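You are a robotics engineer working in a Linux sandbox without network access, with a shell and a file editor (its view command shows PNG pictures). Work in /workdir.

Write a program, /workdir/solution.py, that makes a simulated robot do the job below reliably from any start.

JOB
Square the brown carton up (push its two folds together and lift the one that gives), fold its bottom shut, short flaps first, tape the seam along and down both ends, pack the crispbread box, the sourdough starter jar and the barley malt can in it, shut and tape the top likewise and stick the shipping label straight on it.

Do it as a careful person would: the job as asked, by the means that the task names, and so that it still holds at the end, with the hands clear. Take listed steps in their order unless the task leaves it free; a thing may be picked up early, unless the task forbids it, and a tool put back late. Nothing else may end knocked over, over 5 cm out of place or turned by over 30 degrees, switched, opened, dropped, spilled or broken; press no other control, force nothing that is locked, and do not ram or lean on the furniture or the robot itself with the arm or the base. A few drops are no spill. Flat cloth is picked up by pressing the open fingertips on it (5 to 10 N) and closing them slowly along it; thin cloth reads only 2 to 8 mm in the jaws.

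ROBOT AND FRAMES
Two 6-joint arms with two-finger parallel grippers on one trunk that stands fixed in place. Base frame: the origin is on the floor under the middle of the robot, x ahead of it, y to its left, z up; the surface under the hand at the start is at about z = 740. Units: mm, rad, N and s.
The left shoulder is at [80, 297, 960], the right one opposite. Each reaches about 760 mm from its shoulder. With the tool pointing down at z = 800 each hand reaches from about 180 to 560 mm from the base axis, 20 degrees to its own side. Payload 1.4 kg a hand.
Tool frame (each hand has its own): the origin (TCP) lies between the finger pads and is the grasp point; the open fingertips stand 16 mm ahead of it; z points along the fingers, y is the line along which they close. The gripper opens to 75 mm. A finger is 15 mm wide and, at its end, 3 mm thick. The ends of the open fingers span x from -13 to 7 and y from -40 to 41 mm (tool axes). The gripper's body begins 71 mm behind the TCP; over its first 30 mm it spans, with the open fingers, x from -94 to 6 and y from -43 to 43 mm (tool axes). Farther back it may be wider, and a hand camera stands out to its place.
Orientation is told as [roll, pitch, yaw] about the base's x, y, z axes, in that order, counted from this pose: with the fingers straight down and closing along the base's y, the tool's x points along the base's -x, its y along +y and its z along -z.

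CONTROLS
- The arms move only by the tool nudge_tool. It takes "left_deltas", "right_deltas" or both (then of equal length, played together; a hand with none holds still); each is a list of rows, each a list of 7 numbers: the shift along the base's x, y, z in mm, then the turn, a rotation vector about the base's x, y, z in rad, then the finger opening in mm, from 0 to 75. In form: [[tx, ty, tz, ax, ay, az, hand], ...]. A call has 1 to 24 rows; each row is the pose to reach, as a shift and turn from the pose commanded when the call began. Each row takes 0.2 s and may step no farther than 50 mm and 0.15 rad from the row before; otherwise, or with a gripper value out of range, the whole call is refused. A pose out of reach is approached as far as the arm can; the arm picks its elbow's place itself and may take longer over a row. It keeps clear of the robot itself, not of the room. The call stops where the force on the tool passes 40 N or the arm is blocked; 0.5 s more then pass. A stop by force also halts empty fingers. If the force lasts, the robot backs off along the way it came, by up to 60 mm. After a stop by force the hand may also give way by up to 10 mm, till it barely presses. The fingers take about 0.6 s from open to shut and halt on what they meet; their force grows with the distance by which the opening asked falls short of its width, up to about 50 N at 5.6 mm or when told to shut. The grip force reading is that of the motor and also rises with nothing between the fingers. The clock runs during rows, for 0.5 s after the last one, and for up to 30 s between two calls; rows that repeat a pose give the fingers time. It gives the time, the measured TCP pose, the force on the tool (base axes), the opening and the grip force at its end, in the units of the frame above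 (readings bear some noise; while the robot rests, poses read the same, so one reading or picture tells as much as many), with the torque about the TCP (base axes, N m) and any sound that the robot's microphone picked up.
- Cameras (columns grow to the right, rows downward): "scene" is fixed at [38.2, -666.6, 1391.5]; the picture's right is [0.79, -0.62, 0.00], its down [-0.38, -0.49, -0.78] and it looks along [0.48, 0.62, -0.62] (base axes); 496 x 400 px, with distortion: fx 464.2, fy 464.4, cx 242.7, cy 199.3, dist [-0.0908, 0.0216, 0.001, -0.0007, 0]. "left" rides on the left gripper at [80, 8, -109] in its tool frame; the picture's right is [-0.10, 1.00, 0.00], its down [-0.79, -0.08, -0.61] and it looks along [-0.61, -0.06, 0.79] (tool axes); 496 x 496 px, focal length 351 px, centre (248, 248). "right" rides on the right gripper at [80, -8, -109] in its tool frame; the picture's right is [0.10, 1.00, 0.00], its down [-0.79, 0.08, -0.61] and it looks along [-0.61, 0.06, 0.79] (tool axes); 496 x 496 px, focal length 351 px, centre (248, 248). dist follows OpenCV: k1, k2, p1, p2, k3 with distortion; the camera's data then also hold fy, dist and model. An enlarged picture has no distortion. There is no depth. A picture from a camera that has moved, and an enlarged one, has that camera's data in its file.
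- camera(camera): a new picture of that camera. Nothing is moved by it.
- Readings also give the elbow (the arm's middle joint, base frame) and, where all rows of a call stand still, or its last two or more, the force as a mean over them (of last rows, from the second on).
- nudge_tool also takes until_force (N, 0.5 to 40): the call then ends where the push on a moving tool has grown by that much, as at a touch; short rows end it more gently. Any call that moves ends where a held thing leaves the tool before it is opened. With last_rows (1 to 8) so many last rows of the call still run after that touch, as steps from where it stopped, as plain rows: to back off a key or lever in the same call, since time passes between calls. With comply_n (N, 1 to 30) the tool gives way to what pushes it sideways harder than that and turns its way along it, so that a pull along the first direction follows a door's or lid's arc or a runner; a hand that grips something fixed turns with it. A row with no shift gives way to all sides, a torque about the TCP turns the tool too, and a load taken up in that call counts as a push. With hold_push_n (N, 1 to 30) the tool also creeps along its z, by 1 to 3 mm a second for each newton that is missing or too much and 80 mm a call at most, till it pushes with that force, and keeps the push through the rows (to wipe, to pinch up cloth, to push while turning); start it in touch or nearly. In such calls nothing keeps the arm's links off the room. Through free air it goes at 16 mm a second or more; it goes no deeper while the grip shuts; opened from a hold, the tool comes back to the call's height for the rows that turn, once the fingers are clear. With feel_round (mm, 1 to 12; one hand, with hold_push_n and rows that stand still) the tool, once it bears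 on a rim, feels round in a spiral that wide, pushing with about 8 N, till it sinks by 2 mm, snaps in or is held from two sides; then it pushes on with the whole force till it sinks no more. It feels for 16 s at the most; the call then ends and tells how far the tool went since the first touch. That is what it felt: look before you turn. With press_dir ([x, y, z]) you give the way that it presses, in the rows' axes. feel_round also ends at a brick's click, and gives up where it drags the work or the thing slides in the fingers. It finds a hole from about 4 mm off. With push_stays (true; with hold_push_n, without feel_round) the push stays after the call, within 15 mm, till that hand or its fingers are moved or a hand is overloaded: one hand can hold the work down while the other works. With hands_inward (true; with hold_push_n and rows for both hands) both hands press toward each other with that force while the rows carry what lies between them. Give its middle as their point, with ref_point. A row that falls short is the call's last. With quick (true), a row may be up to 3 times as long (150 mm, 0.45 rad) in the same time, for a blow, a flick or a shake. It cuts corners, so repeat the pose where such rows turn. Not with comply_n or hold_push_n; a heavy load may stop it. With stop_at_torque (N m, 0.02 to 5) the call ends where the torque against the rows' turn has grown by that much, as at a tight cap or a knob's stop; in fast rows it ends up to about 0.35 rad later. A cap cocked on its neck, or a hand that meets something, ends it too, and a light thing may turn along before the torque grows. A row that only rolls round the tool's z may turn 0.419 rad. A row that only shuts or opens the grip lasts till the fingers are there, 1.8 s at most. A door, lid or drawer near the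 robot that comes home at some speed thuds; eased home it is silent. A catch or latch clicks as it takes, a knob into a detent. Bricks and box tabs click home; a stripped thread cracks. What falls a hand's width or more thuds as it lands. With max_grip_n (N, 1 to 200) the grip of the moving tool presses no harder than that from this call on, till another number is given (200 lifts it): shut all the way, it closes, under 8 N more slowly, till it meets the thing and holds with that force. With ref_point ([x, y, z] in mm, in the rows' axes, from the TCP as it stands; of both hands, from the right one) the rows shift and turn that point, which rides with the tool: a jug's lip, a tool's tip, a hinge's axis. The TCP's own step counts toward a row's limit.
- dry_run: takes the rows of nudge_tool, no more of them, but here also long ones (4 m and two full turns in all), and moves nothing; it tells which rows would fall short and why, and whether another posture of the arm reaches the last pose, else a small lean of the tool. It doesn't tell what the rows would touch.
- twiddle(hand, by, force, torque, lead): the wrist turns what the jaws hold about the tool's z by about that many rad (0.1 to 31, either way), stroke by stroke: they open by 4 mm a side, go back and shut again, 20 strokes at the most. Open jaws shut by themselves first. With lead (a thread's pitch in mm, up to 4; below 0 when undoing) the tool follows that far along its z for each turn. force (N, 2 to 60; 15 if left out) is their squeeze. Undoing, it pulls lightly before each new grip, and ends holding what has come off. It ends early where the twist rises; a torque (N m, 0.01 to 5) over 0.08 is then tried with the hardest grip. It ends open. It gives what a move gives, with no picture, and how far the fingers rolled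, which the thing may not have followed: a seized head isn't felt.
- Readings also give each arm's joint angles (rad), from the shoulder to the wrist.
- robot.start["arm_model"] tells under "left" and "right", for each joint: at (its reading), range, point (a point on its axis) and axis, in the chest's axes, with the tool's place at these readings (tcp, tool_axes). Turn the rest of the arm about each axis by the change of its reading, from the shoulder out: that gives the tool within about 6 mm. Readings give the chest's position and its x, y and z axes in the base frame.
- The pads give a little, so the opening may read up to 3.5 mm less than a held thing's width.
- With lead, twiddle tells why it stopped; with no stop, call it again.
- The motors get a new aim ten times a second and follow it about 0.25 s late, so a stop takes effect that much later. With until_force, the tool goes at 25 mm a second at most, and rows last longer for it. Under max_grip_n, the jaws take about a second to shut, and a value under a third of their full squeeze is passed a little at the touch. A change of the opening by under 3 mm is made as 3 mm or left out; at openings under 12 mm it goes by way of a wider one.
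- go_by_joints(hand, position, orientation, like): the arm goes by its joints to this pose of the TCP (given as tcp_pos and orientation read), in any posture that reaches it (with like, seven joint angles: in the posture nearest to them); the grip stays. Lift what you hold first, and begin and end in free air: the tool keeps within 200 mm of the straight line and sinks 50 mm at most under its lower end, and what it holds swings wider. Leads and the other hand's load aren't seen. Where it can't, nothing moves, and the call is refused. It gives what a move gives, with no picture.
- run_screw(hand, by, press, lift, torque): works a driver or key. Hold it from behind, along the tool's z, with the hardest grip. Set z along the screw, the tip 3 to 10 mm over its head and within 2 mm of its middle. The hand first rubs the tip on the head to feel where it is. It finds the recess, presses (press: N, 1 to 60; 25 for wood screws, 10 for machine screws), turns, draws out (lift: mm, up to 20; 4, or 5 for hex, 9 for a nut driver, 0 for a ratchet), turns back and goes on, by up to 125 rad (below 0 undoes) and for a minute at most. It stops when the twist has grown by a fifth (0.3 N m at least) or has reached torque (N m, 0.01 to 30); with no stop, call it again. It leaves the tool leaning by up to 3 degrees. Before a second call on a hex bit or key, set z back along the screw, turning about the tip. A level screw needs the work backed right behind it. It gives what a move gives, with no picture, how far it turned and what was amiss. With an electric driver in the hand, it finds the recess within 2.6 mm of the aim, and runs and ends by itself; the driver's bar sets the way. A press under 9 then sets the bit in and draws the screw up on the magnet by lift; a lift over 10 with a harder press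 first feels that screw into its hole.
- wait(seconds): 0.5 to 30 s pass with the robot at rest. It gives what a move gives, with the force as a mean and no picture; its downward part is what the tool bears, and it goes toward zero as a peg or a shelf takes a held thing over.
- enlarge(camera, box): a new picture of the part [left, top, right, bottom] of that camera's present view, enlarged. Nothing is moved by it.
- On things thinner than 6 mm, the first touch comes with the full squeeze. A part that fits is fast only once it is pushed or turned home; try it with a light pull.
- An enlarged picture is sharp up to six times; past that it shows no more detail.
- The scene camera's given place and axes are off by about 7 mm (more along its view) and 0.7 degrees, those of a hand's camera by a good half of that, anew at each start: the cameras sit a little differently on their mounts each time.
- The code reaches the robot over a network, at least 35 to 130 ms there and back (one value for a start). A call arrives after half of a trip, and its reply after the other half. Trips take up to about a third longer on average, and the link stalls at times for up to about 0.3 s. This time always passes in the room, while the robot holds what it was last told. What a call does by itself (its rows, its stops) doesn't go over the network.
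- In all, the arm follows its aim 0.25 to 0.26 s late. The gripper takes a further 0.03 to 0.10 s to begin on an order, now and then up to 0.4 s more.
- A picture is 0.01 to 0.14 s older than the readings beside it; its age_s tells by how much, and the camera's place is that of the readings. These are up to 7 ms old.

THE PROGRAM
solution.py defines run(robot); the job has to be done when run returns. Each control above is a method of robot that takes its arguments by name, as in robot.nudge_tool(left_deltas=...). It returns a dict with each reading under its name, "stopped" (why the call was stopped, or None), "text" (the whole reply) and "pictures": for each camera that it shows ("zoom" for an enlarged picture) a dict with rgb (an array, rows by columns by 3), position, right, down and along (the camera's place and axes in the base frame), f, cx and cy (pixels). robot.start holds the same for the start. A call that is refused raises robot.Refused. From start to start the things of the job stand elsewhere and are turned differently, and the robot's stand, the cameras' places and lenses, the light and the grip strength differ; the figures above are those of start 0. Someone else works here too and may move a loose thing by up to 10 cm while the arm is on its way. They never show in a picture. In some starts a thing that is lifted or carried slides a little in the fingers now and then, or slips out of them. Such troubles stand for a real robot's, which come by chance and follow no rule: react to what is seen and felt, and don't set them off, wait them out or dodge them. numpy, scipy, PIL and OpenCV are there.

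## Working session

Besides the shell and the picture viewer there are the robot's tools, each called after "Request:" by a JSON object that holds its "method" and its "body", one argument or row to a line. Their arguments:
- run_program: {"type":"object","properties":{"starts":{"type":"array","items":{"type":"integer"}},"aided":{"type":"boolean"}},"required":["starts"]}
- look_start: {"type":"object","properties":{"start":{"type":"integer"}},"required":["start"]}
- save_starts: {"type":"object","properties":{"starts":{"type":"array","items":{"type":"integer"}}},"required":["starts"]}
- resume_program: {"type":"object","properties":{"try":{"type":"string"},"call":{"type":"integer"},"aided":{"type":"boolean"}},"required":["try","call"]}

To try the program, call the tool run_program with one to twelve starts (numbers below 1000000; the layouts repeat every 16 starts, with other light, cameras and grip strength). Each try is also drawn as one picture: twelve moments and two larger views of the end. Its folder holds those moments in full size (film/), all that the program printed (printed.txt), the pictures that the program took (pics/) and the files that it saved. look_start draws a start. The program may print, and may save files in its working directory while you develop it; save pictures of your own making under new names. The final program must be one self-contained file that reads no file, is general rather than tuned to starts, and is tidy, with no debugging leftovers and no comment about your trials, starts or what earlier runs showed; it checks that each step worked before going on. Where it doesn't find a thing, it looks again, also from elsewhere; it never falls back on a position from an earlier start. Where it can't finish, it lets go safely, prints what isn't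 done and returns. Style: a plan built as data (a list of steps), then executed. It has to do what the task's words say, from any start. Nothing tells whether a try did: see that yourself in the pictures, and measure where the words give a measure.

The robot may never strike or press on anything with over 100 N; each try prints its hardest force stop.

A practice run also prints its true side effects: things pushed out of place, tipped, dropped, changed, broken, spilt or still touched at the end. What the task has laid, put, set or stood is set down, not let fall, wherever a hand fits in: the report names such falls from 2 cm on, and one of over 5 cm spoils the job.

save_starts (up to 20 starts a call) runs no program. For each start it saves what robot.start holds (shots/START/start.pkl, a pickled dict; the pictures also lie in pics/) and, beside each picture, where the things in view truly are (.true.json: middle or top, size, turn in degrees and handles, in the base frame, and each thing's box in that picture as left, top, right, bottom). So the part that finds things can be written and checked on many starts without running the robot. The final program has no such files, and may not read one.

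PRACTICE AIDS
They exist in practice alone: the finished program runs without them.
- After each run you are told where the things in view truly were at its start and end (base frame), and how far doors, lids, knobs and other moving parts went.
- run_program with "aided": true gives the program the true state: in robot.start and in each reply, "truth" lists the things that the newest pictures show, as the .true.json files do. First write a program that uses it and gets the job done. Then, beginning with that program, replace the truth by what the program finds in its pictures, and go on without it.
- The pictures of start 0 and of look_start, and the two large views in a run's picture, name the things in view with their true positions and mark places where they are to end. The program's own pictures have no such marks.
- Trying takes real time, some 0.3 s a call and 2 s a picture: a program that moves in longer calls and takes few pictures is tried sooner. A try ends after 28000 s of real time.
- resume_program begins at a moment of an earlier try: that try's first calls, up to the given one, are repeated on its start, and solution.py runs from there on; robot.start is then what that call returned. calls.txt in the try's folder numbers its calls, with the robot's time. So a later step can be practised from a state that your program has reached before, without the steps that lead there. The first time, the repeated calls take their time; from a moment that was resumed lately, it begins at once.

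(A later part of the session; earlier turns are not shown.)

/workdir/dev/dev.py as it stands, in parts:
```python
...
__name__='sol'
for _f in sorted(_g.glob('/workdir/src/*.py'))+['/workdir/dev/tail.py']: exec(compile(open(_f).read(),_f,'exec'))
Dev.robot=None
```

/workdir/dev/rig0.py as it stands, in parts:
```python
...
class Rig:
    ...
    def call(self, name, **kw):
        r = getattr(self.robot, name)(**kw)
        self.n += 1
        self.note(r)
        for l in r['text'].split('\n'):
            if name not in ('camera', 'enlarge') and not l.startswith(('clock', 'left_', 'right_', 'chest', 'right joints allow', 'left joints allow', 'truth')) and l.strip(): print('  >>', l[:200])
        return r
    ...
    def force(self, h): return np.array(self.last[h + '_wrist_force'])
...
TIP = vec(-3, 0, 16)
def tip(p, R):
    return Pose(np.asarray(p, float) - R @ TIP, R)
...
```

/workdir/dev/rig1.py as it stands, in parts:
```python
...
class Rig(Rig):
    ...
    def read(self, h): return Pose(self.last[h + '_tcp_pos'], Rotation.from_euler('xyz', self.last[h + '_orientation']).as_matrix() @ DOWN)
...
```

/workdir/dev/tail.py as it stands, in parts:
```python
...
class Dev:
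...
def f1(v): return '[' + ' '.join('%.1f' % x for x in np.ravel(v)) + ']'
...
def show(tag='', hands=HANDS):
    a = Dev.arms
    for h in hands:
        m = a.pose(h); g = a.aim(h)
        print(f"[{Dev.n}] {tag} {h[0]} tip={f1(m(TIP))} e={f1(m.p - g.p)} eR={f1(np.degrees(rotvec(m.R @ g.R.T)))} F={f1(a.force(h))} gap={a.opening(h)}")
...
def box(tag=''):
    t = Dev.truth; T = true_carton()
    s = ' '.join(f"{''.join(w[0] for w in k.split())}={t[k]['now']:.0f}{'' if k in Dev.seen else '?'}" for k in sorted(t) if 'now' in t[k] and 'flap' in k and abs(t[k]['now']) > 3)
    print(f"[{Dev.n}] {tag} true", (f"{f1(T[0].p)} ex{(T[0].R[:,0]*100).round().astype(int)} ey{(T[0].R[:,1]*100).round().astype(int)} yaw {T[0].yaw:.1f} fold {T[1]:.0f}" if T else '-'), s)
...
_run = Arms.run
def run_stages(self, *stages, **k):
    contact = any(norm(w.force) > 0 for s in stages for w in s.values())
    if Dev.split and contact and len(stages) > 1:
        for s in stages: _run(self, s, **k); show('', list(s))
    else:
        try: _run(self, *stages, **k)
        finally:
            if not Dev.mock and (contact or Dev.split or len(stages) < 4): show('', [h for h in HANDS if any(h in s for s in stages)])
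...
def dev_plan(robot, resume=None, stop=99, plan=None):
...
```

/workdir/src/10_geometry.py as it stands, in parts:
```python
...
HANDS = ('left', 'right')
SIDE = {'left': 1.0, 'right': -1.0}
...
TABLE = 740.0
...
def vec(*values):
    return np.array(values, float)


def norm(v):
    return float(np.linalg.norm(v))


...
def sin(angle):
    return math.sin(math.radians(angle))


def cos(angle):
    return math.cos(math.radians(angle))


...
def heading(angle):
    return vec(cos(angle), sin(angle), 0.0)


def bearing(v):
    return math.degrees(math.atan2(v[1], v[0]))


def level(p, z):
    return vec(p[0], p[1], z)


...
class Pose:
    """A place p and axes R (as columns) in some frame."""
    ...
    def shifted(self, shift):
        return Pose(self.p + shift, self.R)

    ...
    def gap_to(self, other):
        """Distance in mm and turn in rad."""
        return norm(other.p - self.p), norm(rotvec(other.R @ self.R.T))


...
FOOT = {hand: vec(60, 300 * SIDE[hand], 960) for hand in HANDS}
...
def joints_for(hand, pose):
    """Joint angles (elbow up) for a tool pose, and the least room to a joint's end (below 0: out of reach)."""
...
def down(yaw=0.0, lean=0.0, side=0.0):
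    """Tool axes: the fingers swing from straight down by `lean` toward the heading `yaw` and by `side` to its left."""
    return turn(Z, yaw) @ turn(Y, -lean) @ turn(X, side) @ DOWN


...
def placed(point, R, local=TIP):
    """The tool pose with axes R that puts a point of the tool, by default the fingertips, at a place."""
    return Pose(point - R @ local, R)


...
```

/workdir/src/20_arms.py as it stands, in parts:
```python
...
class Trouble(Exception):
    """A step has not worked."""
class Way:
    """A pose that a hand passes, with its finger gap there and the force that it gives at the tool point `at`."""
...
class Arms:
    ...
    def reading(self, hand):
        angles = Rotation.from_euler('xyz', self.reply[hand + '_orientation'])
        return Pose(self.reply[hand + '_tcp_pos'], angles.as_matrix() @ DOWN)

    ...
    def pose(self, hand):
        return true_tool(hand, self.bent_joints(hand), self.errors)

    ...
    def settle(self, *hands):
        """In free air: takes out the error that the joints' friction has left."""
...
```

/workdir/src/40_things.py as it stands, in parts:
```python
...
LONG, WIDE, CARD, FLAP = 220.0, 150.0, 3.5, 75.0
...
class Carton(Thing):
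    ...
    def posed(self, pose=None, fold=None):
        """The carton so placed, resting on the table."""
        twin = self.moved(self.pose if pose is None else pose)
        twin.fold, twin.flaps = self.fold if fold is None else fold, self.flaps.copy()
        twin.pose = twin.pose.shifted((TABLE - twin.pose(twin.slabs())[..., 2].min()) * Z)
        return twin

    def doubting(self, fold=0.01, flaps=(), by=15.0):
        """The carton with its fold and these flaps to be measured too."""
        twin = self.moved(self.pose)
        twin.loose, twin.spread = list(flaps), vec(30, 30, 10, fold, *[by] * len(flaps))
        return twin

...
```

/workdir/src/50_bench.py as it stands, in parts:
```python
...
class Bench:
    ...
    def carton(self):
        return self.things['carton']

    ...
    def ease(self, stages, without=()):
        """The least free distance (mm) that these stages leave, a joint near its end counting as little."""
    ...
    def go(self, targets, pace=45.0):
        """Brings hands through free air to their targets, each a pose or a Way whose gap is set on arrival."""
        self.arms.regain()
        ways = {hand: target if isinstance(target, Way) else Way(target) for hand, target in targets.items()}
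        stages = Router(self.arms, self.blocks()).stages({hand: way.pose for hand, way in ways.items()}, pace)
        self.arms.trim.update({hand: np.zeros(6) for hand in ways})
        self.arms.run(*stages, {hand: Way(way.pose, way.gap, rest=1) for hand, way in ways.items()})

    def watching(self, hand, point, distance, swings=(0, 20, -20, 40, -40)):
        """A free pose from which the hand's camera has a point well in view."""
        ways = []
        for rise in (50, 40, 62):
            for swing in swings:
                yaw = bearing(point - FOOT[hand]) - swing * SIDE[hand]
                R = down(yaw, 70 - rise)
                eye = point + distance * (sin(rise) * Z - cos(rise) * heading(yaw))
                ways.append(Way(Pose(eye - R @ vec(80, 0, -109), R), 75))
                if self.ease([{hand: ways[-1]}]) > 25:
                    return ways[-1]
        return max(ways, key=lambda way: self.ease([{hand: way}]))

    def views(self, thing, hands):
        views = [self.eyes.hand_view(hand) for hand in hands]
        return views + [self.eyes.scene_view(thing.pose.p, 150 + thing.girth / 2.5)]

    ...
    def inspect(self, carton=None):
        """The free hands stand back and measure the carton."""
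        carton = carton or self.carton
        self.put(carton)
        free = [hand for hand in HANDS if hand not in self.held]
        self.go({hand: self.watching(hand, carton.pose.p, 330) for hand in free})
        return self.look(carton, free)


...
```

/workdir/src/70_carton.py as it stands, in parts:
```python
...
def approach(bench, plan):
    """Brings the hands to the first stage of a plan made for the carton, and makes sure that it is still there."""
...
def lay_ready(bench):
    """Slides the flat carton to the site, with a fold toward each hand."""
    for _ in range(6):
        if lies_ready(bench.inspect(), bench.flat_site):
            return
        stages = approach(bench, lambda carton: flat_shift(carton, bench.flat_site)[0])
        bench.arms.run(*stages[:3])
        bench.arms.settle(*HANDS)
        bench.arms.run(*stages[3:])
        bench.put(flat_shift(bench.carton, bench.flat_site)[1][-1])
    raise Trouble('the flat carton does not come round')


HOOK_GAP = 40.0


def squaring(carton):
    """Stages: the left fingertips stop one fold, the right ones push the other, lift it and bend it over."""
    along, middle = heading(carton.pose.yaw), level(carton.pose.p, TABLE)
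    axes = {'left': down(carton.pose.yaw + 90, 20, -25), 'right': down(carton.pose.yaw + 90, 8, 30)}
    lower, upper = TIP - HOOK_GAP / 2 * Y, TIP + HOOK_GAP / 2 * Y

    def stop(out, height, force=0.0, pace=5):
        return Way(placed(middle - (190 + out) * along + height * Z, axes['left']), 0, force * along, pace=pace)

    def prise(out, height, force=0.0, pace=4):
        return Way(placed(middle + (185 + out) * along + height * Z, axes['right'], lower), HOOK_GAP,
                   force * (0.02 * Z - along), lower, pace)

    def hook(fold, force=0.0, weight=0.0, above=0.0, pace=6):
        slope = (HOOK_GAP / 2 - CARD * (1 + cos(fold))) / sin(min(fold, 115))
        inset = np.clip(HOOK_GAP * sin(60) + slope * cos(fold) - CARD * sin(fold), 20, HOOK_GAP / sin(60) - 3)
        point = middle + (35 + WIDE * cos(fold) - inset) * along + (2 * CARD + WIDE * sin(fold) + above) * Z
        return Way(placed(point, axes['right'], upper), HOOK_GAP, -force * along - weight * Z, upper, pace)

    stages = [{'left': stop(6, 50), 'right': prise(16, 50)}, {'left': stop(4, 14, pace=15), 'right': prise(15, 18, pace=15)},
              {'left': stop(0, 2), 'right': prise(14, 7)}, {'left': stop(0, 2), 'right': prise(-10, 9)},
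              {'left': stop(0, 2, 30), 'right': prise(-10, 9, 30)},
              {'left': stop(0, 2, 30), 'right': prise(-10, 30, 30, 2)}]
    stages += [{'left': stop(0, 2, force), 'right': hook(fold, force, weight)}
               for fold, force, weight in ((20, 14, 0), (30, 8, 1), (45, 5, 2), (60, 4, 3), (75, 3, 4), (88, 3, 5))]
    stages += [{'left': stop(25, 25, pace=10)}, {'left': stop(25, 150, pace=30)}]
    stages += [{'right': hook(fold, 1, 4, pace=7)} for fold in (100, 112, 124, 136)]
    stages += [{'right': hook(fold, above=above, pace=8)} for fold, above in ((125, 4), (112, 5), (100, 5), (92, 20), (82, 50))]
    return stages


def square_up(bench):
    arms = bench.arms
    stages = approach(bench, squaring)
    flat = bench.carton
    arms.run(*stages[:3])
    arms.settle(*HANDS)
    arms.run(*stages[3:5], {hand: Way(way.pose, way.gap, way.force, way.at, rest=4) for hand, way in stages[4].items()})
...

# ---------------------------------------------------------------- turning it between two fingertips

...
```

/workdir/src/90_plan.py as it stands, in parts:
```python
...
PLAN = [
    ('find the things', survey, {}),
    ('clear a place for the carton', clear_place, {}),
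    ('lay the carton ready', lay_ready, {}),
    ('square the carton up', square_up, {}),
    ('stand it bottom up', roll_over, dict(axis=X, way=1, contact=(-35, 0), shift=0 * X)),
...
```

```bash
cd /workdir && python3 - <<'E'
p='src/50_bench.py'; s=open(p).read()
old=s[s.index("    def watching(self"):s.index("    def views(self")]
new='''    def watching(self, hands, point, distance):
        """A free stage in which the hands' cameras have a point well in view."""
        def choices(hand):
            for rise, swing in itertools.product((50, 40, 62), (20, 0, 40, -20, -40)):
                yaw = bearing(point - FOOT[hand]) - swing * SIDE[hand]
                R = down(yaw, 70 - rise)
                eye = point + distance * (sin(rise) * Z - cos(rise) * heading(yaw))
                yield Way(Pose(eye - R @ vec(80, 0, -109), R), 75)

        best = [sorted(choices(hand), key=lambda way: -min(30.0, self.ease([{hand: way}])))[:6] for hand in hands]
        return max((dict(zip(hands, ways)) for ways in itertools.product(*best)),
                   key=lambda stage: min(30.0, self.ease([stage])))

'''
s=s.replace(old,new)
s=s.replace("""        self.go({hand: self.watching(hand, carton.pose.p, 330) for hand in free})""","""        self.go(self.watching(free, carton.pose.p, 330))""")
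open(p,'w').write(s)
p='src/70_carton.py'; s=open(p).read()
s=s.replace("""        bench.arms.run(*stages[:3])
        bench.arms.settle(*HANDS)
        bench.arms.run(*stages[3:])
""","""        bench.arms.run(*stages[:2])
        bench.arms.settle(*HANDS)
        bench.arms.run(*stages[2:])
""")
s=s.replace("""    arms.run(*stages[:3])
    arms.settle(*HANDS)
    arms.run(*stages[3:5],""","""    arms.run(*stages[:2])
    arms.settle(*HANDS)
    arms.run(*stages[2:5],""")
open(p,'w').write(s)
E
cat > dev/exp.py <<'E'
def probe(bench):
    arms=bench.arms
    stages = approach(bench, squaring)
    arms.run(*stages[:2]); arms.settle(*HANDS); arms.run(*stages[2:4])
    for f in (20,26,30,32,34,36,38):
        arms.run({h: Way(w.pose,w.gap,w.force*f/30,w.at,rest=10) for h,w in stages[4].items()})
        for h in HANDS: print(f, h, np.round(arms.sent[h].gap_to(arms.reading(h)),2), (1000*(joints_for(h,arms.sent[h])[0]-joints_for(h,arms.reading(h))[0])).round())
def run(robot):
    dev_plan(robot, resume=('041_start4',3), plan=PLAN[:3]+[('p',probe,{})])
E
dev/build
```

```text
1639 lines
```

Request:
{"method": "resume_program", "body": {
  "try": "041_start4",
  "call": 50,
  "aided": true
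}}

```text
start 4: the program ran to its end; ended at 94 s after 13 calls; force stops 0; side effects: pk carton is still touched; pk carton right is still touched; pk carton left is still touched; picture: runs/042_start4/film.png
truly, at the start (base frame, mm): crispbread box middle [374.0, 374.0, 773.0], turned -178.0 degrees; brown carton inside top [400.0, 75.0, 818.0], turned -90.0 degrees; sourdough starter jar middle [333.0, -216.0, 776.0], turned -179.0 degrees; barley malt can middle [304.0, -420.0, 775.0], turned 76.0 degrees; shipping label middle [520.0, 345.0, 815.0], turned -90.0 degrees; brown carton back bottom flap middle [356.0, -75.0, 751.0], turned to 0.0 degrees (shut 90.0, open 0.0); brown carton front bottom flap middle [356.0, 75.0, 742.0], turned to 0.0 degrees (shut 90.0, open 0.0); brown carton back wall middle [445.0, -75.0, 751.0], turned to 178.0 degrees (shut 90.0, open 0.0); brown carton left bottom flap middle [360.0, 110.0, 748.0], turned to 0.0 degrees (shut 90.0, open 0.0); brown carton left wall middle [445.0, 110.0, 748.0], turned to 2.0 degrees (shut 90.0, open 0.0); brown carton back top flap middle [534.0, -75.0, 751.0], turned to 0.0 degrees (shut 90.0, open 0.0); brown carton left top flap middle [530.0, 110.0, 748.0], turned to 0.0 degrees (shut 90.0, open 0.0); brown carton front top flap middle [534.0, 75.0, 742.0], turned to 0.0 degrees (shut 90.0, open 0.0); label feeder middle [546.0, 345.0, 777.0], turned -90.0 degrees; bakery door lever middle [139.0, 586.0, 1021.0], turned to -0.0 degrees (shut 0.0, open 40.0)
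truly, at the end (base frame, mm): brown carton middle [447.0, 80.0, 742.0], turned -90.0 degrees; crispbread box middle [374.0, 374.0, 773.0], turned -178.0 degrees; brown carton inside top [402.0, 81.0, 819.0], turned -90.0 degrees; sourdough starter jar middle [304.0, -312.0, 776.0], turned -179.0 degrees; barley malt can middle [304.0, -420.0, 775.0], turned 76.0 degrees; shipping label middle [520.0, 345.0, 815.0], turned -90.0 degrees; brown carton right wall middle [445.0, -105.0, 745.0], turned to 2.2 degrees (shut 90.0, open 0.0); brown carton left wall middle [447.0, 116.0, 749.0], turned to 2.2 degrees (shut 90.0, open 0.0); brown carton back wall middle [446.0, -69.0, 751.0], turned to 177.8 degrees (shut 90.0, open 0.0); brown carton right bottom flap middle [360.0, -104.0, 745.0], turned to -0.0 degrees (shut 90.0, open 0.0); brown carton left bottom flap middle [362.0, 116.0, 749.0], turned to 0.0 degrees (shut 90.0, open 0.0); brown carton right top flap middle [530.0, -105.0, 745.0], turned to -0.0 degrees (shut 90.0, open 0.0); brown carton left top flap middle [532.0, 115.0, 749.0], turned to 0.0 degrees (shut 90.0, open 0.0); brown carton back bottom flap middle [357.0, -69.0, 751.0], turned to 0.0 degrees (shut 90.0, open 0.0); brown carton back top flap middle [534.0, -70.0, 751.0], turned to 0.0 degrees (shut 90.0, open 0.0); brown carton front bottom flap middle [358.0, 81.0, 742.0], turned to 0.0 degrees (shut 90.0, open 0.0)
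truly, parts that move: brown carton back bottom flap turns from 90 (shut) to 0 (open) degrees: 0 at the start, 0 to 0 on the way, 0 at the end; brown carton front bottom flap turns from 90 (shut) to 0 (open) degrees: 0 at the start, 0 to 0 on the way, 0 at the end; brown carton back wall turns from 90 (shut) to 0 (open) degrees: 178 at the start, 177.8 to 178 on the way, 177.8 at the end; brown carton left bottom flap turns from 90 (shut) to 0 (open) degrees: 0 at the start, 0 to 0 on the way, 0 at the end; brown carton left wall turns from 90 (shut) to 0 (open) degrees: 2 at the start, 2 to 2.2 on the way, 2.2 at the end; brown carton back top flap turns from 90 (shut) to 0 (open) degrees: 0 at the start, 0 to 0 on the way, 0 at the end; brown carton left top flap turns from 90 (shut) to 0 (open) degrees: 0 at the start, 0 to 0 on the way, 0 at the end; brown carton front top flap turns from 90 (shut) to 0 (open) degrees: 0 at the start, 0 to 0 on the way, 0 at the end
```

```bash
cd /workdir && dev/l
```

```text
#### 042_start4
== step 3 after call 50 clock 72.8 real 0 p
[56] see carton [443.9 -1.6 746.1] yaw -90.3 fold 2 flaps [[0, 0, 0, 0], [0, 0, 0, 0]] | err [-1.1 -1.6 -0.5] 0.3deg fold 2  m=0.89 moved 0
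[57]  l tip=[439.9 191.5 753.7] e=[-4.7 -0.8 -0.2] eR=[-0.5 1.3 0.2] F=[0.7 0.9 3.1] gap=0.0
[57]  r tip=[439.4 -185.3 768.6] e=[-2.3 -1.0 0.7] eR=[0.2 0.5 -0.4] F=[0.7 -1.9 2.0] gap=39.9
[58]  l tip=[446.2 195.2 752.8] e=[1.3 2.6 -1.2] eR=[0.9 -0.4 0.1] F=[0.7 1.0 2.3] gap=0.0
[58]  r tip=[443.8 -183.4 768.5] e=[2.0 0.8 0.5] eR=[0.2 -0.6 0.3] F=[-5.5 -0.9 2.1] gap=39.9
[59]  l tip=[444.8 192.1 753.7] e=[-0.1 -0.3 -0.3] eR=[-0.2 -0.2 0.2] F=[0.3 0.5 1.5] gap=0.0
[59]  r tip=[444.4 -184.1 767.8] e=[2.6 0.3 -0.1] eR=[-0.4 -0.4 -0.1] F=[-4.0 -0.7 0.7] gap=39.9
[60]  l tip=[443.7 189.4 744.5] e=[-1.0 1.0 2.5] eR=[-0.2 0.2 0.2] F=[-1.0 3.0 7.7] gap=0.0
[60]  r tip=[440.2 -163.8 755.9] e=[-1.6 -4.2 -2.8] eR=[-0.9 0.4 -0.2] F=[2.9 -2.4 -2.4] gap=40.2
[61]  l tip=[444.9 187.7 743.7] e=[0.0 -0.8 1.7] eR=[0.4 -0.2 0.2] F=[0.2 20.6 7.0] gap=0.0
[61]  r tip=[438.8 -161.9 755.3] e=[-2.8 -2.2 -3.4] eR=[-1.6 0.4 0.4] F=[2.9 -20.4 -3.1] gap=41.7
20 left [86.7  0.4] [  94.   25.    2.  -82. -314.   83.]
20 right [103.8   0.4] [ 104.  -40.  -16.  -93. -331.   95.]
[62]  l tip=[445.2 187.2 743.7] e=[0.4 -1.3 1.7] eR=[0.4 -0.3 0.2] F=[-0.7 25.5 5.9] gap=0.0
[62]  r tip=[438.9 -161.8 755.2] e=[-2.8 -2.1 -3.5] eR=[-1.9 0.3 0.5] F=[1.9 -26.3 -2.5] gap=42.3
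26 left [112.    0.5] [ 121.   24.   -2.  -92. -413.  103.]
26 right [130.4   0.5] [ 131.  -43.  -18. -114. -433.  118.]
  [63] >> stopped in row 6 (right hand): the arm was blocked (hand on something outside); the commanded pose is now the measured one
[63]  l tip=[443.7 187.4 745.2] e=[0.0 0.0 0.0] eR=[0.0 0.0 0.0] F=[0.6 2.7 1.2] gap=0.0
[63]  r tip=[440.2 -160.9 756.5] e=[0.0 0.0 0.0] eR=[0.0 0.0 0.0] F=[-0.6 -2.0 -0.5] gap=40.2
Traceback (most recent call last):
  File "solution.py", line 1625, in dev_plan
    try: plan[k][1](bench, **plan[k][2])
         ~~~~~~~~~~^^^^^^^^^^^^^^^^^^^^^
  File "solution.py", line 1636, in probe
    arms.run({h: Way(w.pose,w.gap,w.force*f/30,w.at,rest=10) for h,w in stages[4].items()})
    ~~~~~~~~^^^^^^^^^^^^^^^^^^^^^^^^^^^^^^^^^^^^^^^^^^^^^^^^^^^^^^^^^^^^^^^^^^^^^^^^^^^^^^^
  File "solution.py", line 1609, in run_stages
    try: _run(self, *stages, **k)
         ~~~~^^^^^^^^^^^^^^^^^^^^
  File "solution.py", line 443, in run
    raise Trouble(reply['stopped'].split(';')[0])
<run_path>.Trouble: stopped in row 6 (right hand): the arm was blocked (hand on something outside)
```

```bash
cd /workdir
cat > dev/exp.py <<'E'
def probe(bench):
    arms=bench.arms
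    stages = approach(bench, squaring); c=bench.carton
    along, middle = heading(c.pose.yaw), level(c.pose.p, TABLE)
    lower = TIP - HOOK_GAP / 2 * Y
    RL, RR = down(c.pose.yaw + 90, 8, -35), down(c.pose.yaw + 90, 8, 35)
    def stop(out, height, force=0.0, pace=5, rest=0): return Way(placed(middle - (186 + out) * along + height * Z, RL), 0, force * along, pace=pace, rest=rest)
    def prise(out, height, force=0.0, pace=4): return Way(placed(middle + (185 + out) * along + height * Z, RR, lower), HOOK_GAP, force * (0.02 * Z - along), lower, pace)
    Dev.mock=True
    for H in (5,8,11):
        arms.run({'left':stop(8,20,pace=15),'right':prise(15,25,pace=15)},{'left':stop(6,4,rest=1),'right':prise(12,H)}); arms.settle(*HANDS)
        arms.run({'left':stop(0,4,4),'right':prise(0,H,4)},{'left':stop(0,4,10,rest=2),'right':prise(0,H,10)})
        print('H',H,'l',f1(arms.tip('left')),'r',f1(arms.pose('right')(lower)))
        for f in (10,14,18,21,24,27):
            arms.run({'left':stop(0,4,f),'right':prise(0,H+22,f,3)},{'left':stop(0,4,f,rest=4)})
            arms.call('enlarge',camera='scene',box=[150,100,350,300]) if f in () else None
            a=Dev.truth['left wall']['now']; print(f,'l',f1(arms.tip('left')),f1(arms.force('left')),'r',f1(arms.pose('right')(lower)),f1(arms.force('right')),'fold',a, 'left wall' in Dev.seen, Dev.truth['back wall']['centre'])
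            if a>6: return
        arms.run({'left':stop(0,4,8),'right':prise(0,H,8)},{'left':stop(6,4),'right':prise(12,H)})
def run(robot):
    dev_plan(robot, resume=('041_start4',3), plan=PLAN[:3]+[('p',probe,{})])
E
grep -n "truth" dev/rig0.py | head; dev/build
```

```text
14:        self.truth = {}
26:        for t in r.get('truth', []) or []:
27:            self.truth[t['name'].replace('brown carton ', '')] = t; self.seen.add(t['name'].replace('brown carton ', ''))
33:            if name not in ('camera', 'enlarge') and not l.startswith(('clock', 'left_', 'right_', 'chest', 'right joints allow', 'left joints allow', 'truth')) and l.strip(): print('  >>', l[:200])
36:        self.log.append(dict(n=self.n, cmd={h: (self.cmd[h].p, self.cmd[h].R) for h in HANDS}, gap=dict(self.gap), truth=dict(self.truth),
105:        t = self.truth
119:    t = dict(st['truth']); t.update(g.truth); g.truth = t
1651 lines
```

Request:
{"method": "resume_program", "body": {
  "try": "041_start4",
  "call": 50,
  "aided": true
}}

```text
start 4: the program ran to its end; ended at 111 s after 21 calls; force stops 0; side effects: pk carton is still touched; pk carton right is still touched; pk carton back is still touched; picture: runs/043_start4/film.png
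truly, at the start (base frame, mm): crispbread box middle [374.0, 374.0, 773.0], turned -178.0 degrees; brown carton inside top [400.0, 75.0, 818.0], turned -90.0 degrees; sourdough starter jar middle [333.0, -216.0, 776.0], turned -179.0 degrees; barley malt can middle [304.0, -420.0, 775.0], turned 76.0 degrees; shipping label middle [520.0, 345.0, 815.0], turned -90.0 degrees; brown carton back bottom flap middle [356.0, -75.0, 751.0], turned to 0.0 degrees (shut 90.0, open 0.0); brown carton front bottom flap middle [356.0, 75.0, 742.0], turned to 0.0 degrees (shut 90.0, open 0.0); brown carton back wall middle [445.0, -75.0, 751.0], turned to 178.0 degrees (shut 90.0, open 0.0); brown carton left bottom flap middle [360.0, 110.0, 748.0], turned to 0.0 degrees (shut 90.0, open 0.0); brown carton left wall middle [445.0, 110.0, 748.0], turned to 2.0 degrees (shut 90.0, open 0.0); brown carton back top flap middle [534.0, -75.0, 751.0], turned to 0.0 degrees (shut 90.0, open 0.0); brown carton left top flap middle [530.0, 110.0, 748.0], turned to 0.0 degrees (shut 90.0, open 0.0); brown carton front top flap middle [534.0, 75.0, 742.0], turned to 0.0 degrees (shut 90.0, open 0.0); label feeder middle [546.0, 345.0, 777.0], turned -90.0 degrees; bakery door lever middle [139.0, 586.0, 1021.0], turned to -0.0 degrees (shut 0.0, open 40.0)
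truly, at the end (base frame, mm): brown carton middle [442.0, 75.0, 742.0], turned -90.0 degrees; crispbread box middle [374.0, 374.0, 773.0], turned -178.0 degrees; brown carton inside top [397.0, 76.0, 819.0], turned -90.0 degrees; sourdough starter jar middle [304.0, -312.0, 776.0], turned -179.0 degrees; barley malt can middle [304.0, -420.0, 775.0], turned 76.0 degrees; shipping label middle [520.0, 345.0, 815.0], turned -90.0 degrees; brown carton right wall middle [441.0, -109.0, 756.0], turned to 11.0 degrees (shut 90.0, open 0.0); brown carton left wall middle [442.0, 112.0, 760.0], turned to 11.0 degrees (shut 90.0, open 0.0); brown carton back wall middle [442.0, -72.0, 774.0], turned to 169.0 degrees (shut 90.0, open 0.0); brown carton right bottom flap middle [357.0, -108.0, 756.0], turned to -0.0 degrees (shut 90.0, open 0.0); brown carton left bottom flap middle [357.0, 112.0, 760.0], turned to 0.0 degrees (shut 90.0, open 0.0); brown carton right top flap middle [526.0, -109.0, 756.0], turned to -0.0 degrees (shut 90.0, open 0.0); brown carton left top flap middle [527.0, 112.0, 760.0], turned to 0.0 degrees (shut 90.0, open 0.0); brown carton back bottom flap middle [353.0, -71.0, 774.0], turned to 0.0 degrees (shut 90.0, open 0.0); brown carton back top flap middle [530.0, -72.0, 774.0], turned to 0.0 degrees (shut 90.0, open 0.0); brown carton front bottom flap middle [353.0, 76.0, 742.0], turned to 0.3 degrees (shut 90.0, open 0.0)
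truly, parts that move: brown carton back bottom flap turns from 90 (shut) to 0 (open) degrees: 0 at the start, 0 to 0 on the way, 0 at the end; brown carton front bottom flap turns from 90 (shut) to 0 (open) degrees: 0 at the start, 0 to 0.3 on the way, 0.3 at the end; brown carton back wall turns from 90 (shut) to 0 (open) degrees: 178 at the start, 169 to 178 on the way, 169 at the end; brown carton left bottom flap turns from 90 (shut) to 0 (open) degrees: 0 at the start, 0 to 0 on the way, 0 at the end; brown carton left wall turns from 90 (shut) to 0 (open) degrees: 2 at the start, 2 to 11 on the way, 11 at the end; brown carton back top flap turns from 90 (shut) to 0 (open) degrees: 0 at the start, 0 to 0 on the way, 0 at the end; brown carton left top flap turns from 90 (shut) to 0 (open) degrees: 0 at the start, 0 to 0 on the way, 0 at the end; brown carton front top flap turns from 90 (shut) to 0 (open) degrees: 0 at the start, 0 to 0 on the way, 0 at the end
```

```bash
cd /workdir && dev/l
```

```text
#### 043_start4
== step 3 after call 50 clock 72.8 real 0 p
[56] see carton [444.2 -1.7 746.1] yaw -90.2 fold 2 flaps [[0, 0, 0, 0], [0, 0, 0, 0]] | err [-0.8 -1.7 -0.5] 0.2deg fold 2  m=0.90 moved 0
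H 5 l [441.9 181.3 745.9] r [442.4 -187.4 743.9]
10 l [441.8 181.3 745.7] [1.4 10.2 1.3] r [443.9 -186.6 768.4] [0.4 -11.0 -3.7] fold 2.0 True [446.0, -75.0, 768.0]
14 l [441.7 180.8 745.1] [0.2 14.8 -0.3] r [443.8 -186.2 768.4] [-0.2 -14.4 -3.1] fold 2.0 True [446.0, -75.0, 768.0]
18 l [441.6 180.4 744.9] [1.4 17.5 0.6] r [445.4 -186.0 769.5] [0.0 -17.5 -2.9] fold 2.0 True [447.0, -75.0, 769.0]
21 l [441.9 180.4 744.6] [-0.1 20.3 -0.3] r [445.9 -185.3 771.7] [2.5 -20.9 -1.7] fold 2.0 True [448.0, -75.0, 770.0]
24 l [441.8 180.1 743.8] [0.0 21.3 0.4] r [446.0 -185.3 772.0] [1.4 -23.1 -1.5] fold 2.0 True [448.0, -75.0, 771.0]
27 l [442.0 179.7 743.7] [-1.6 25.6 -0.1] r [446.2 -185.0 772.3] [0.2 -26.3 -1.5] fold 2.0 True [448.0, -74.0, 771.0]
H 8 l [446.2 183.1 743.5] r [442.7 -186.0 747.9]
10 l [445.9 183.1 743.4] [2.0 9.8 0.0] r [441.8 -184.7 770.4] [-1.5 -10.5 -1.9] fold 2.0 True [442.0, -74.0, 767.0]
14 l [445.6 182.7 742.7] [3.4 12.5 1.1] r [441.5 -183.0 771.1] [0.4 -11.9 -3.5] fold 11.0 True [442.0, -72.0, 774.0]
== step 4 after call 71 clock 110.7 real 45 END
```

```bash
cd /workdir
python3 - <<'E'
p='src/70_carton.py'; s=open(p).read()
old=s[s.index("HOOK_GAP = 40.0"):s.index("# ---------------------------------------------------------------- turning it")]
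new='''HOOK_GAP = 40.0
LOWER_TIP, UPPER_TIP = TIP - HOOK_GAP / 2 * Y, TIP + HOOK_GAP / 2 * Y


def squaring(carton, height=9.5):
    """Stages: the left fingertips stop one fold, the right ones push the other at that height, lift it and bend it over."""
    along, middle = heading(carton.pose.yaw), level(carton.pose.p, TABLE)
    axes = {'left': down(carton.pose.yaw + 90, 8, -30), 'right': down(carton.pose.yaw + 90, 8, 30)}

    def stop(out, above, force=0.0, pace=5):
        push = force * along - (1.5 * Z if force else 0)
        return Way(placed(middle - (186 + out) * along + above * Z, axes['left']), 0, push, pace=pace)

    def prise(out, above, force=0.0, pace=4, rest=0):
        point = middle + (185 + out) * along + (height + above) * Z
        return Way(placed(point, axes['right'], LOWER_TIP), HOOK_GAP, -force * along, LOWER_TIP, pace, rest)

    def hook(fold, force=0.0, weight=0.0, above=0.0, pace=6):
        slope = (HOOK_GAP / 2 - CARD * (1 + cos(fold))) / sin(min(fold, 115))
        inset = np.clip(HOOK_GAP * sin(60) + slope * cos(fold) - CARD * sin(fold), 20, HOOK_GAP / sin(60) - 3)
        point = middle + (35 + WIDE * cos(fold) - inset) * along + (2 * CARD + WIDE * sin(fold) + above) * Z
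        return Way(placed(point, axes['right'], UPPER_TIP), HOOK_GAP, -force * along - weight * Z, UPPER_TIP, pace)

    stages = [{'left': stop(10, 50), 'right': prise(16, 40)}, {'left': stop(8, 14, pace=15), 'right': prise(14, 10, pace=15)},
              {'left': stop(7, 7), 'right': prise(10, 0, rest=1)}, {'left': stop(2, 2), 'right': prise(3, 0)},
              {'left': stop(0, 2, 6), 'right': prise(0, 0, 6, rest=2)},
              {'left': stop(0, 2, 22), 'right': prise(0, 0, 22, rest=1)},
              {'left': stop(0, 2, 22), 'right': prise(-4, 25, 22, 3)},
              {'left': stop(0, 2, 18), 'right': prise(-11, 48, 18, 4, rest=1)}]
    stages += [{'left': stop(0, 2, force), 'right': hook(fold, force, weight)}
               for fold, force, weight in ((35, 10, 1), (48, 6, 2), (60, 4, 3), (75, 3, 4), (88, 3, 5))]
    stages += [{'left': stop(25, 25, pace=10)}, {'left': stop(25, 150, pace=30)}]
    stages += [{'right': hook(fold, 1, 4, pace=7)} for fold in (100, 112, 124, 136)]
    stages += [{'right': hook(fold, above=above, pace=8)} for fold, above in ((125, 4), (112, 5), (100, 5), (92, 20), (82, 50))]
    return stages


def square_up(bench):
    arms, height = bench.arms, 9.5

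    def span():
        return norm(arms.tip('left') - arms.pose('right')(LOWER_TIP))

    for _ in range(5):
        stages = approach(bench, lambda carton: squaring(carton, height))
        flat = bench.carton
        arms.run(*stages[1:3])
        arms.settle('right')
        arms.run(*stages[3:5])
        if span() < 362:
            height -= 2
        else:
            arms.run(stages[5])
            pushed = span()
            arms.run(*stages[6:8])
            if span() < pushed - 2:
                break
            height += 1.5
        arms.run(*stages[4:2:-1], stages[1])
    else:
        raise Trouble('the carton does not open')
    arms.run(*stages[8:])
    tube = bench.inspect(flat.posed(flat.pose.shifted(-WIDE / 2 * flat.pose.R[:, 0]), 90).doubting(fold=15))
    if abs(tube.fold - 90) > 10:
        raise Trouble('the carton is not square')


'''
s=s.replace(old,new)
open(p,'w').write(s)
p='dev/tail.py'; s=open(p).read()
s=s.replace("for s in stages: _run(self, s, **k); show('', list(s))","for s in stages: _run(self, s, **k); show('', list(s)); box()")
open(p,'w').write(s)
E
cat > dev/exp.py <<'E'
def run(robot):
    Dev.split=True
    dev_plan(robot, resume=('041_start4',3))
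E
dev/build
```

```text
1652 lines
```

Request:
{"method": "resume_program", "body": {
  "try": "041_start4",
  "call": 50,
  "aided": true
}}

```text
start 4: the program ran to its end; ended at 183 s after 65 calls; force stops 0; side effects: none; picture: runs/044_start4/film.png
truly, at the start (base frame, mm): crispbread box middle [374.0, 374.0, 773.0], turned -178.0 degrees; brown carton inside top [400.0, 75.0, 818.0], turned -90.0 degrees; sourdough starter jar middle [333.0, -216.0, 776.0], turned -179.0 degrees; barley malt can middle [304.0, -420.0, 775.0], turned 76.0 degrees; shipping label middle [520.0, 345.0, 815.0], turned -90.0 degrees; brown carton back bottom flap middle [356.0, -75.0, 751.0], turned to 0.0 degrees (shut 90.0, open 0.0); brown carton front bottom flap middle [356.0, 75.0, 742.0], turned to 0.0 degrees (shut 90.0, open 0.0); brown carton back wall middle [445.0, -75.0, 751.0], turned to 178.0 degrees (shut 90.0, open 0.0); brown carton left bottom flap middle [360.0, 110.0, 748.0], turned to 0.0 degrees (shut 90.0, open 0.0); brown carton left wall middle [445.0, 110.0, 748.0], turned to 2.0 degrees (shut 90.0, open 0.0); brown carton back top flap middle [534.0, -75.0, 751.0], turned to 0.0 degrees (shut 90.0, open 0.0); brown carton left top flap middle [530.0, 110.0, 748.0], turned to 0.0 degrees (shut 90.0, open 0.0); brown carton front top flap middle [534.0, 75.0, 742.0], turned to 0.0 degrees (shut 90.0, open 0.0); label feeder middle [546.0, 345.0, 777.0], turned -90.0 degrees; bakery door lever middle [139.0, 586.0, 1021.0], turned to -0.0 degrees (shut 0.0, open 40.0)
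truly, at the end (base frame, mm): brown carton middle [338.0, 23.0, 866.0], turned -72.0 degrees; crispbread box middle [374.0, 374.0, 773.0], turned -178.0 degrees; brown carton inside top [411.0, 47.0, 911.0], turned -72.0 degrees; sourdough starter jar middle [304.0, -312.0, 776.0], turned -179.0 degrees; barley malt can middle [304.0, -420.0, 775.0], turned 76.0 degrees; shipping label middle [520.0, 345.0, 815.0], turned -90.0 degrees; brown carton left bottom flap middle [378.0, 114.0, 951.0], turned to 1.3 degrees (shut 90.0, open 0.0); brown carton left wall middle [379.0, 115.0, 866.0], turned to 60.0 degrees (shut 90.0, open 0.0); bakery door lever middle [139.0, 586.0, 1021.0], turned to -0.0 degrees (shut 0.0, open 40.0); brown carton right bottom flap middle [448.0, -97.0, 951.0], turned to 1.4 degrees (shut 90.0, open 0.0); brown carton left top flap middle [379.0, 115.0, 782.0], turned to 0.0 degrees (shut 90.0, open 0.0); brown carton front bottom flap middle [338.0, 23.0, 955.0], turned to 0.1 degrees (shut 90.0, open 0.0); brown carton right wall middle [448.0, -98.0, 866.0], turned to 60.0 degrees (shut 90.0, open 0.0); brown carton right top flap middle [447.0, -98.0, 782.0], turned to -1.1 degrees (shut 90.0, open 0.0); label feeder middle [546.0, 345.0, 777.0], turned -90.0 degrees; brown carton front top flap middle [338.0, 23.0, 778.0], turned to 0.3 degrees (shut 90.0, open 0.0)
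truly, parts that move: brown carton back bottom flap turns from 90 (shut) to 0 (open) degrees: 0 at the start, 0 to 0 on the way, 0 at the end; brown carton front bottom flap turns from 90 (shut) to 0 (open) degrees: 0 at the start, 0 to 0.1 on the way, 0.1 at the end; brown carton back wall turns from 90 (shut) to 0 (open) degrees: 178 at the start, 45 to 178 on the way, 120 at the end; brown carton left bottom flap turns from 90 (shut) to 0 (open) degrees: 0 at the start, 0 to 1.4 on the way, 1.3 at the end; brown carton left wall turns from 90 (shut) to 0 (open) degrees: 2 at the start, 2 to 135 on the way, 60 at the end; brown carton back top flap turns from 90 (shut) to 0 (open) degrees: 0 at the start, 0 to 5.9 on the way, 1 at the end; brown carton left top flap turns from 90 (shut) to 0 (open) degrees: 0 at the start, 0 to 0 on the way, 0 at the end; brown carton front top flap turns from 90 (shut) to 0 (open) degrees: 0 at the start, 0 to 0.3 on the way, 0.3 at the end
```

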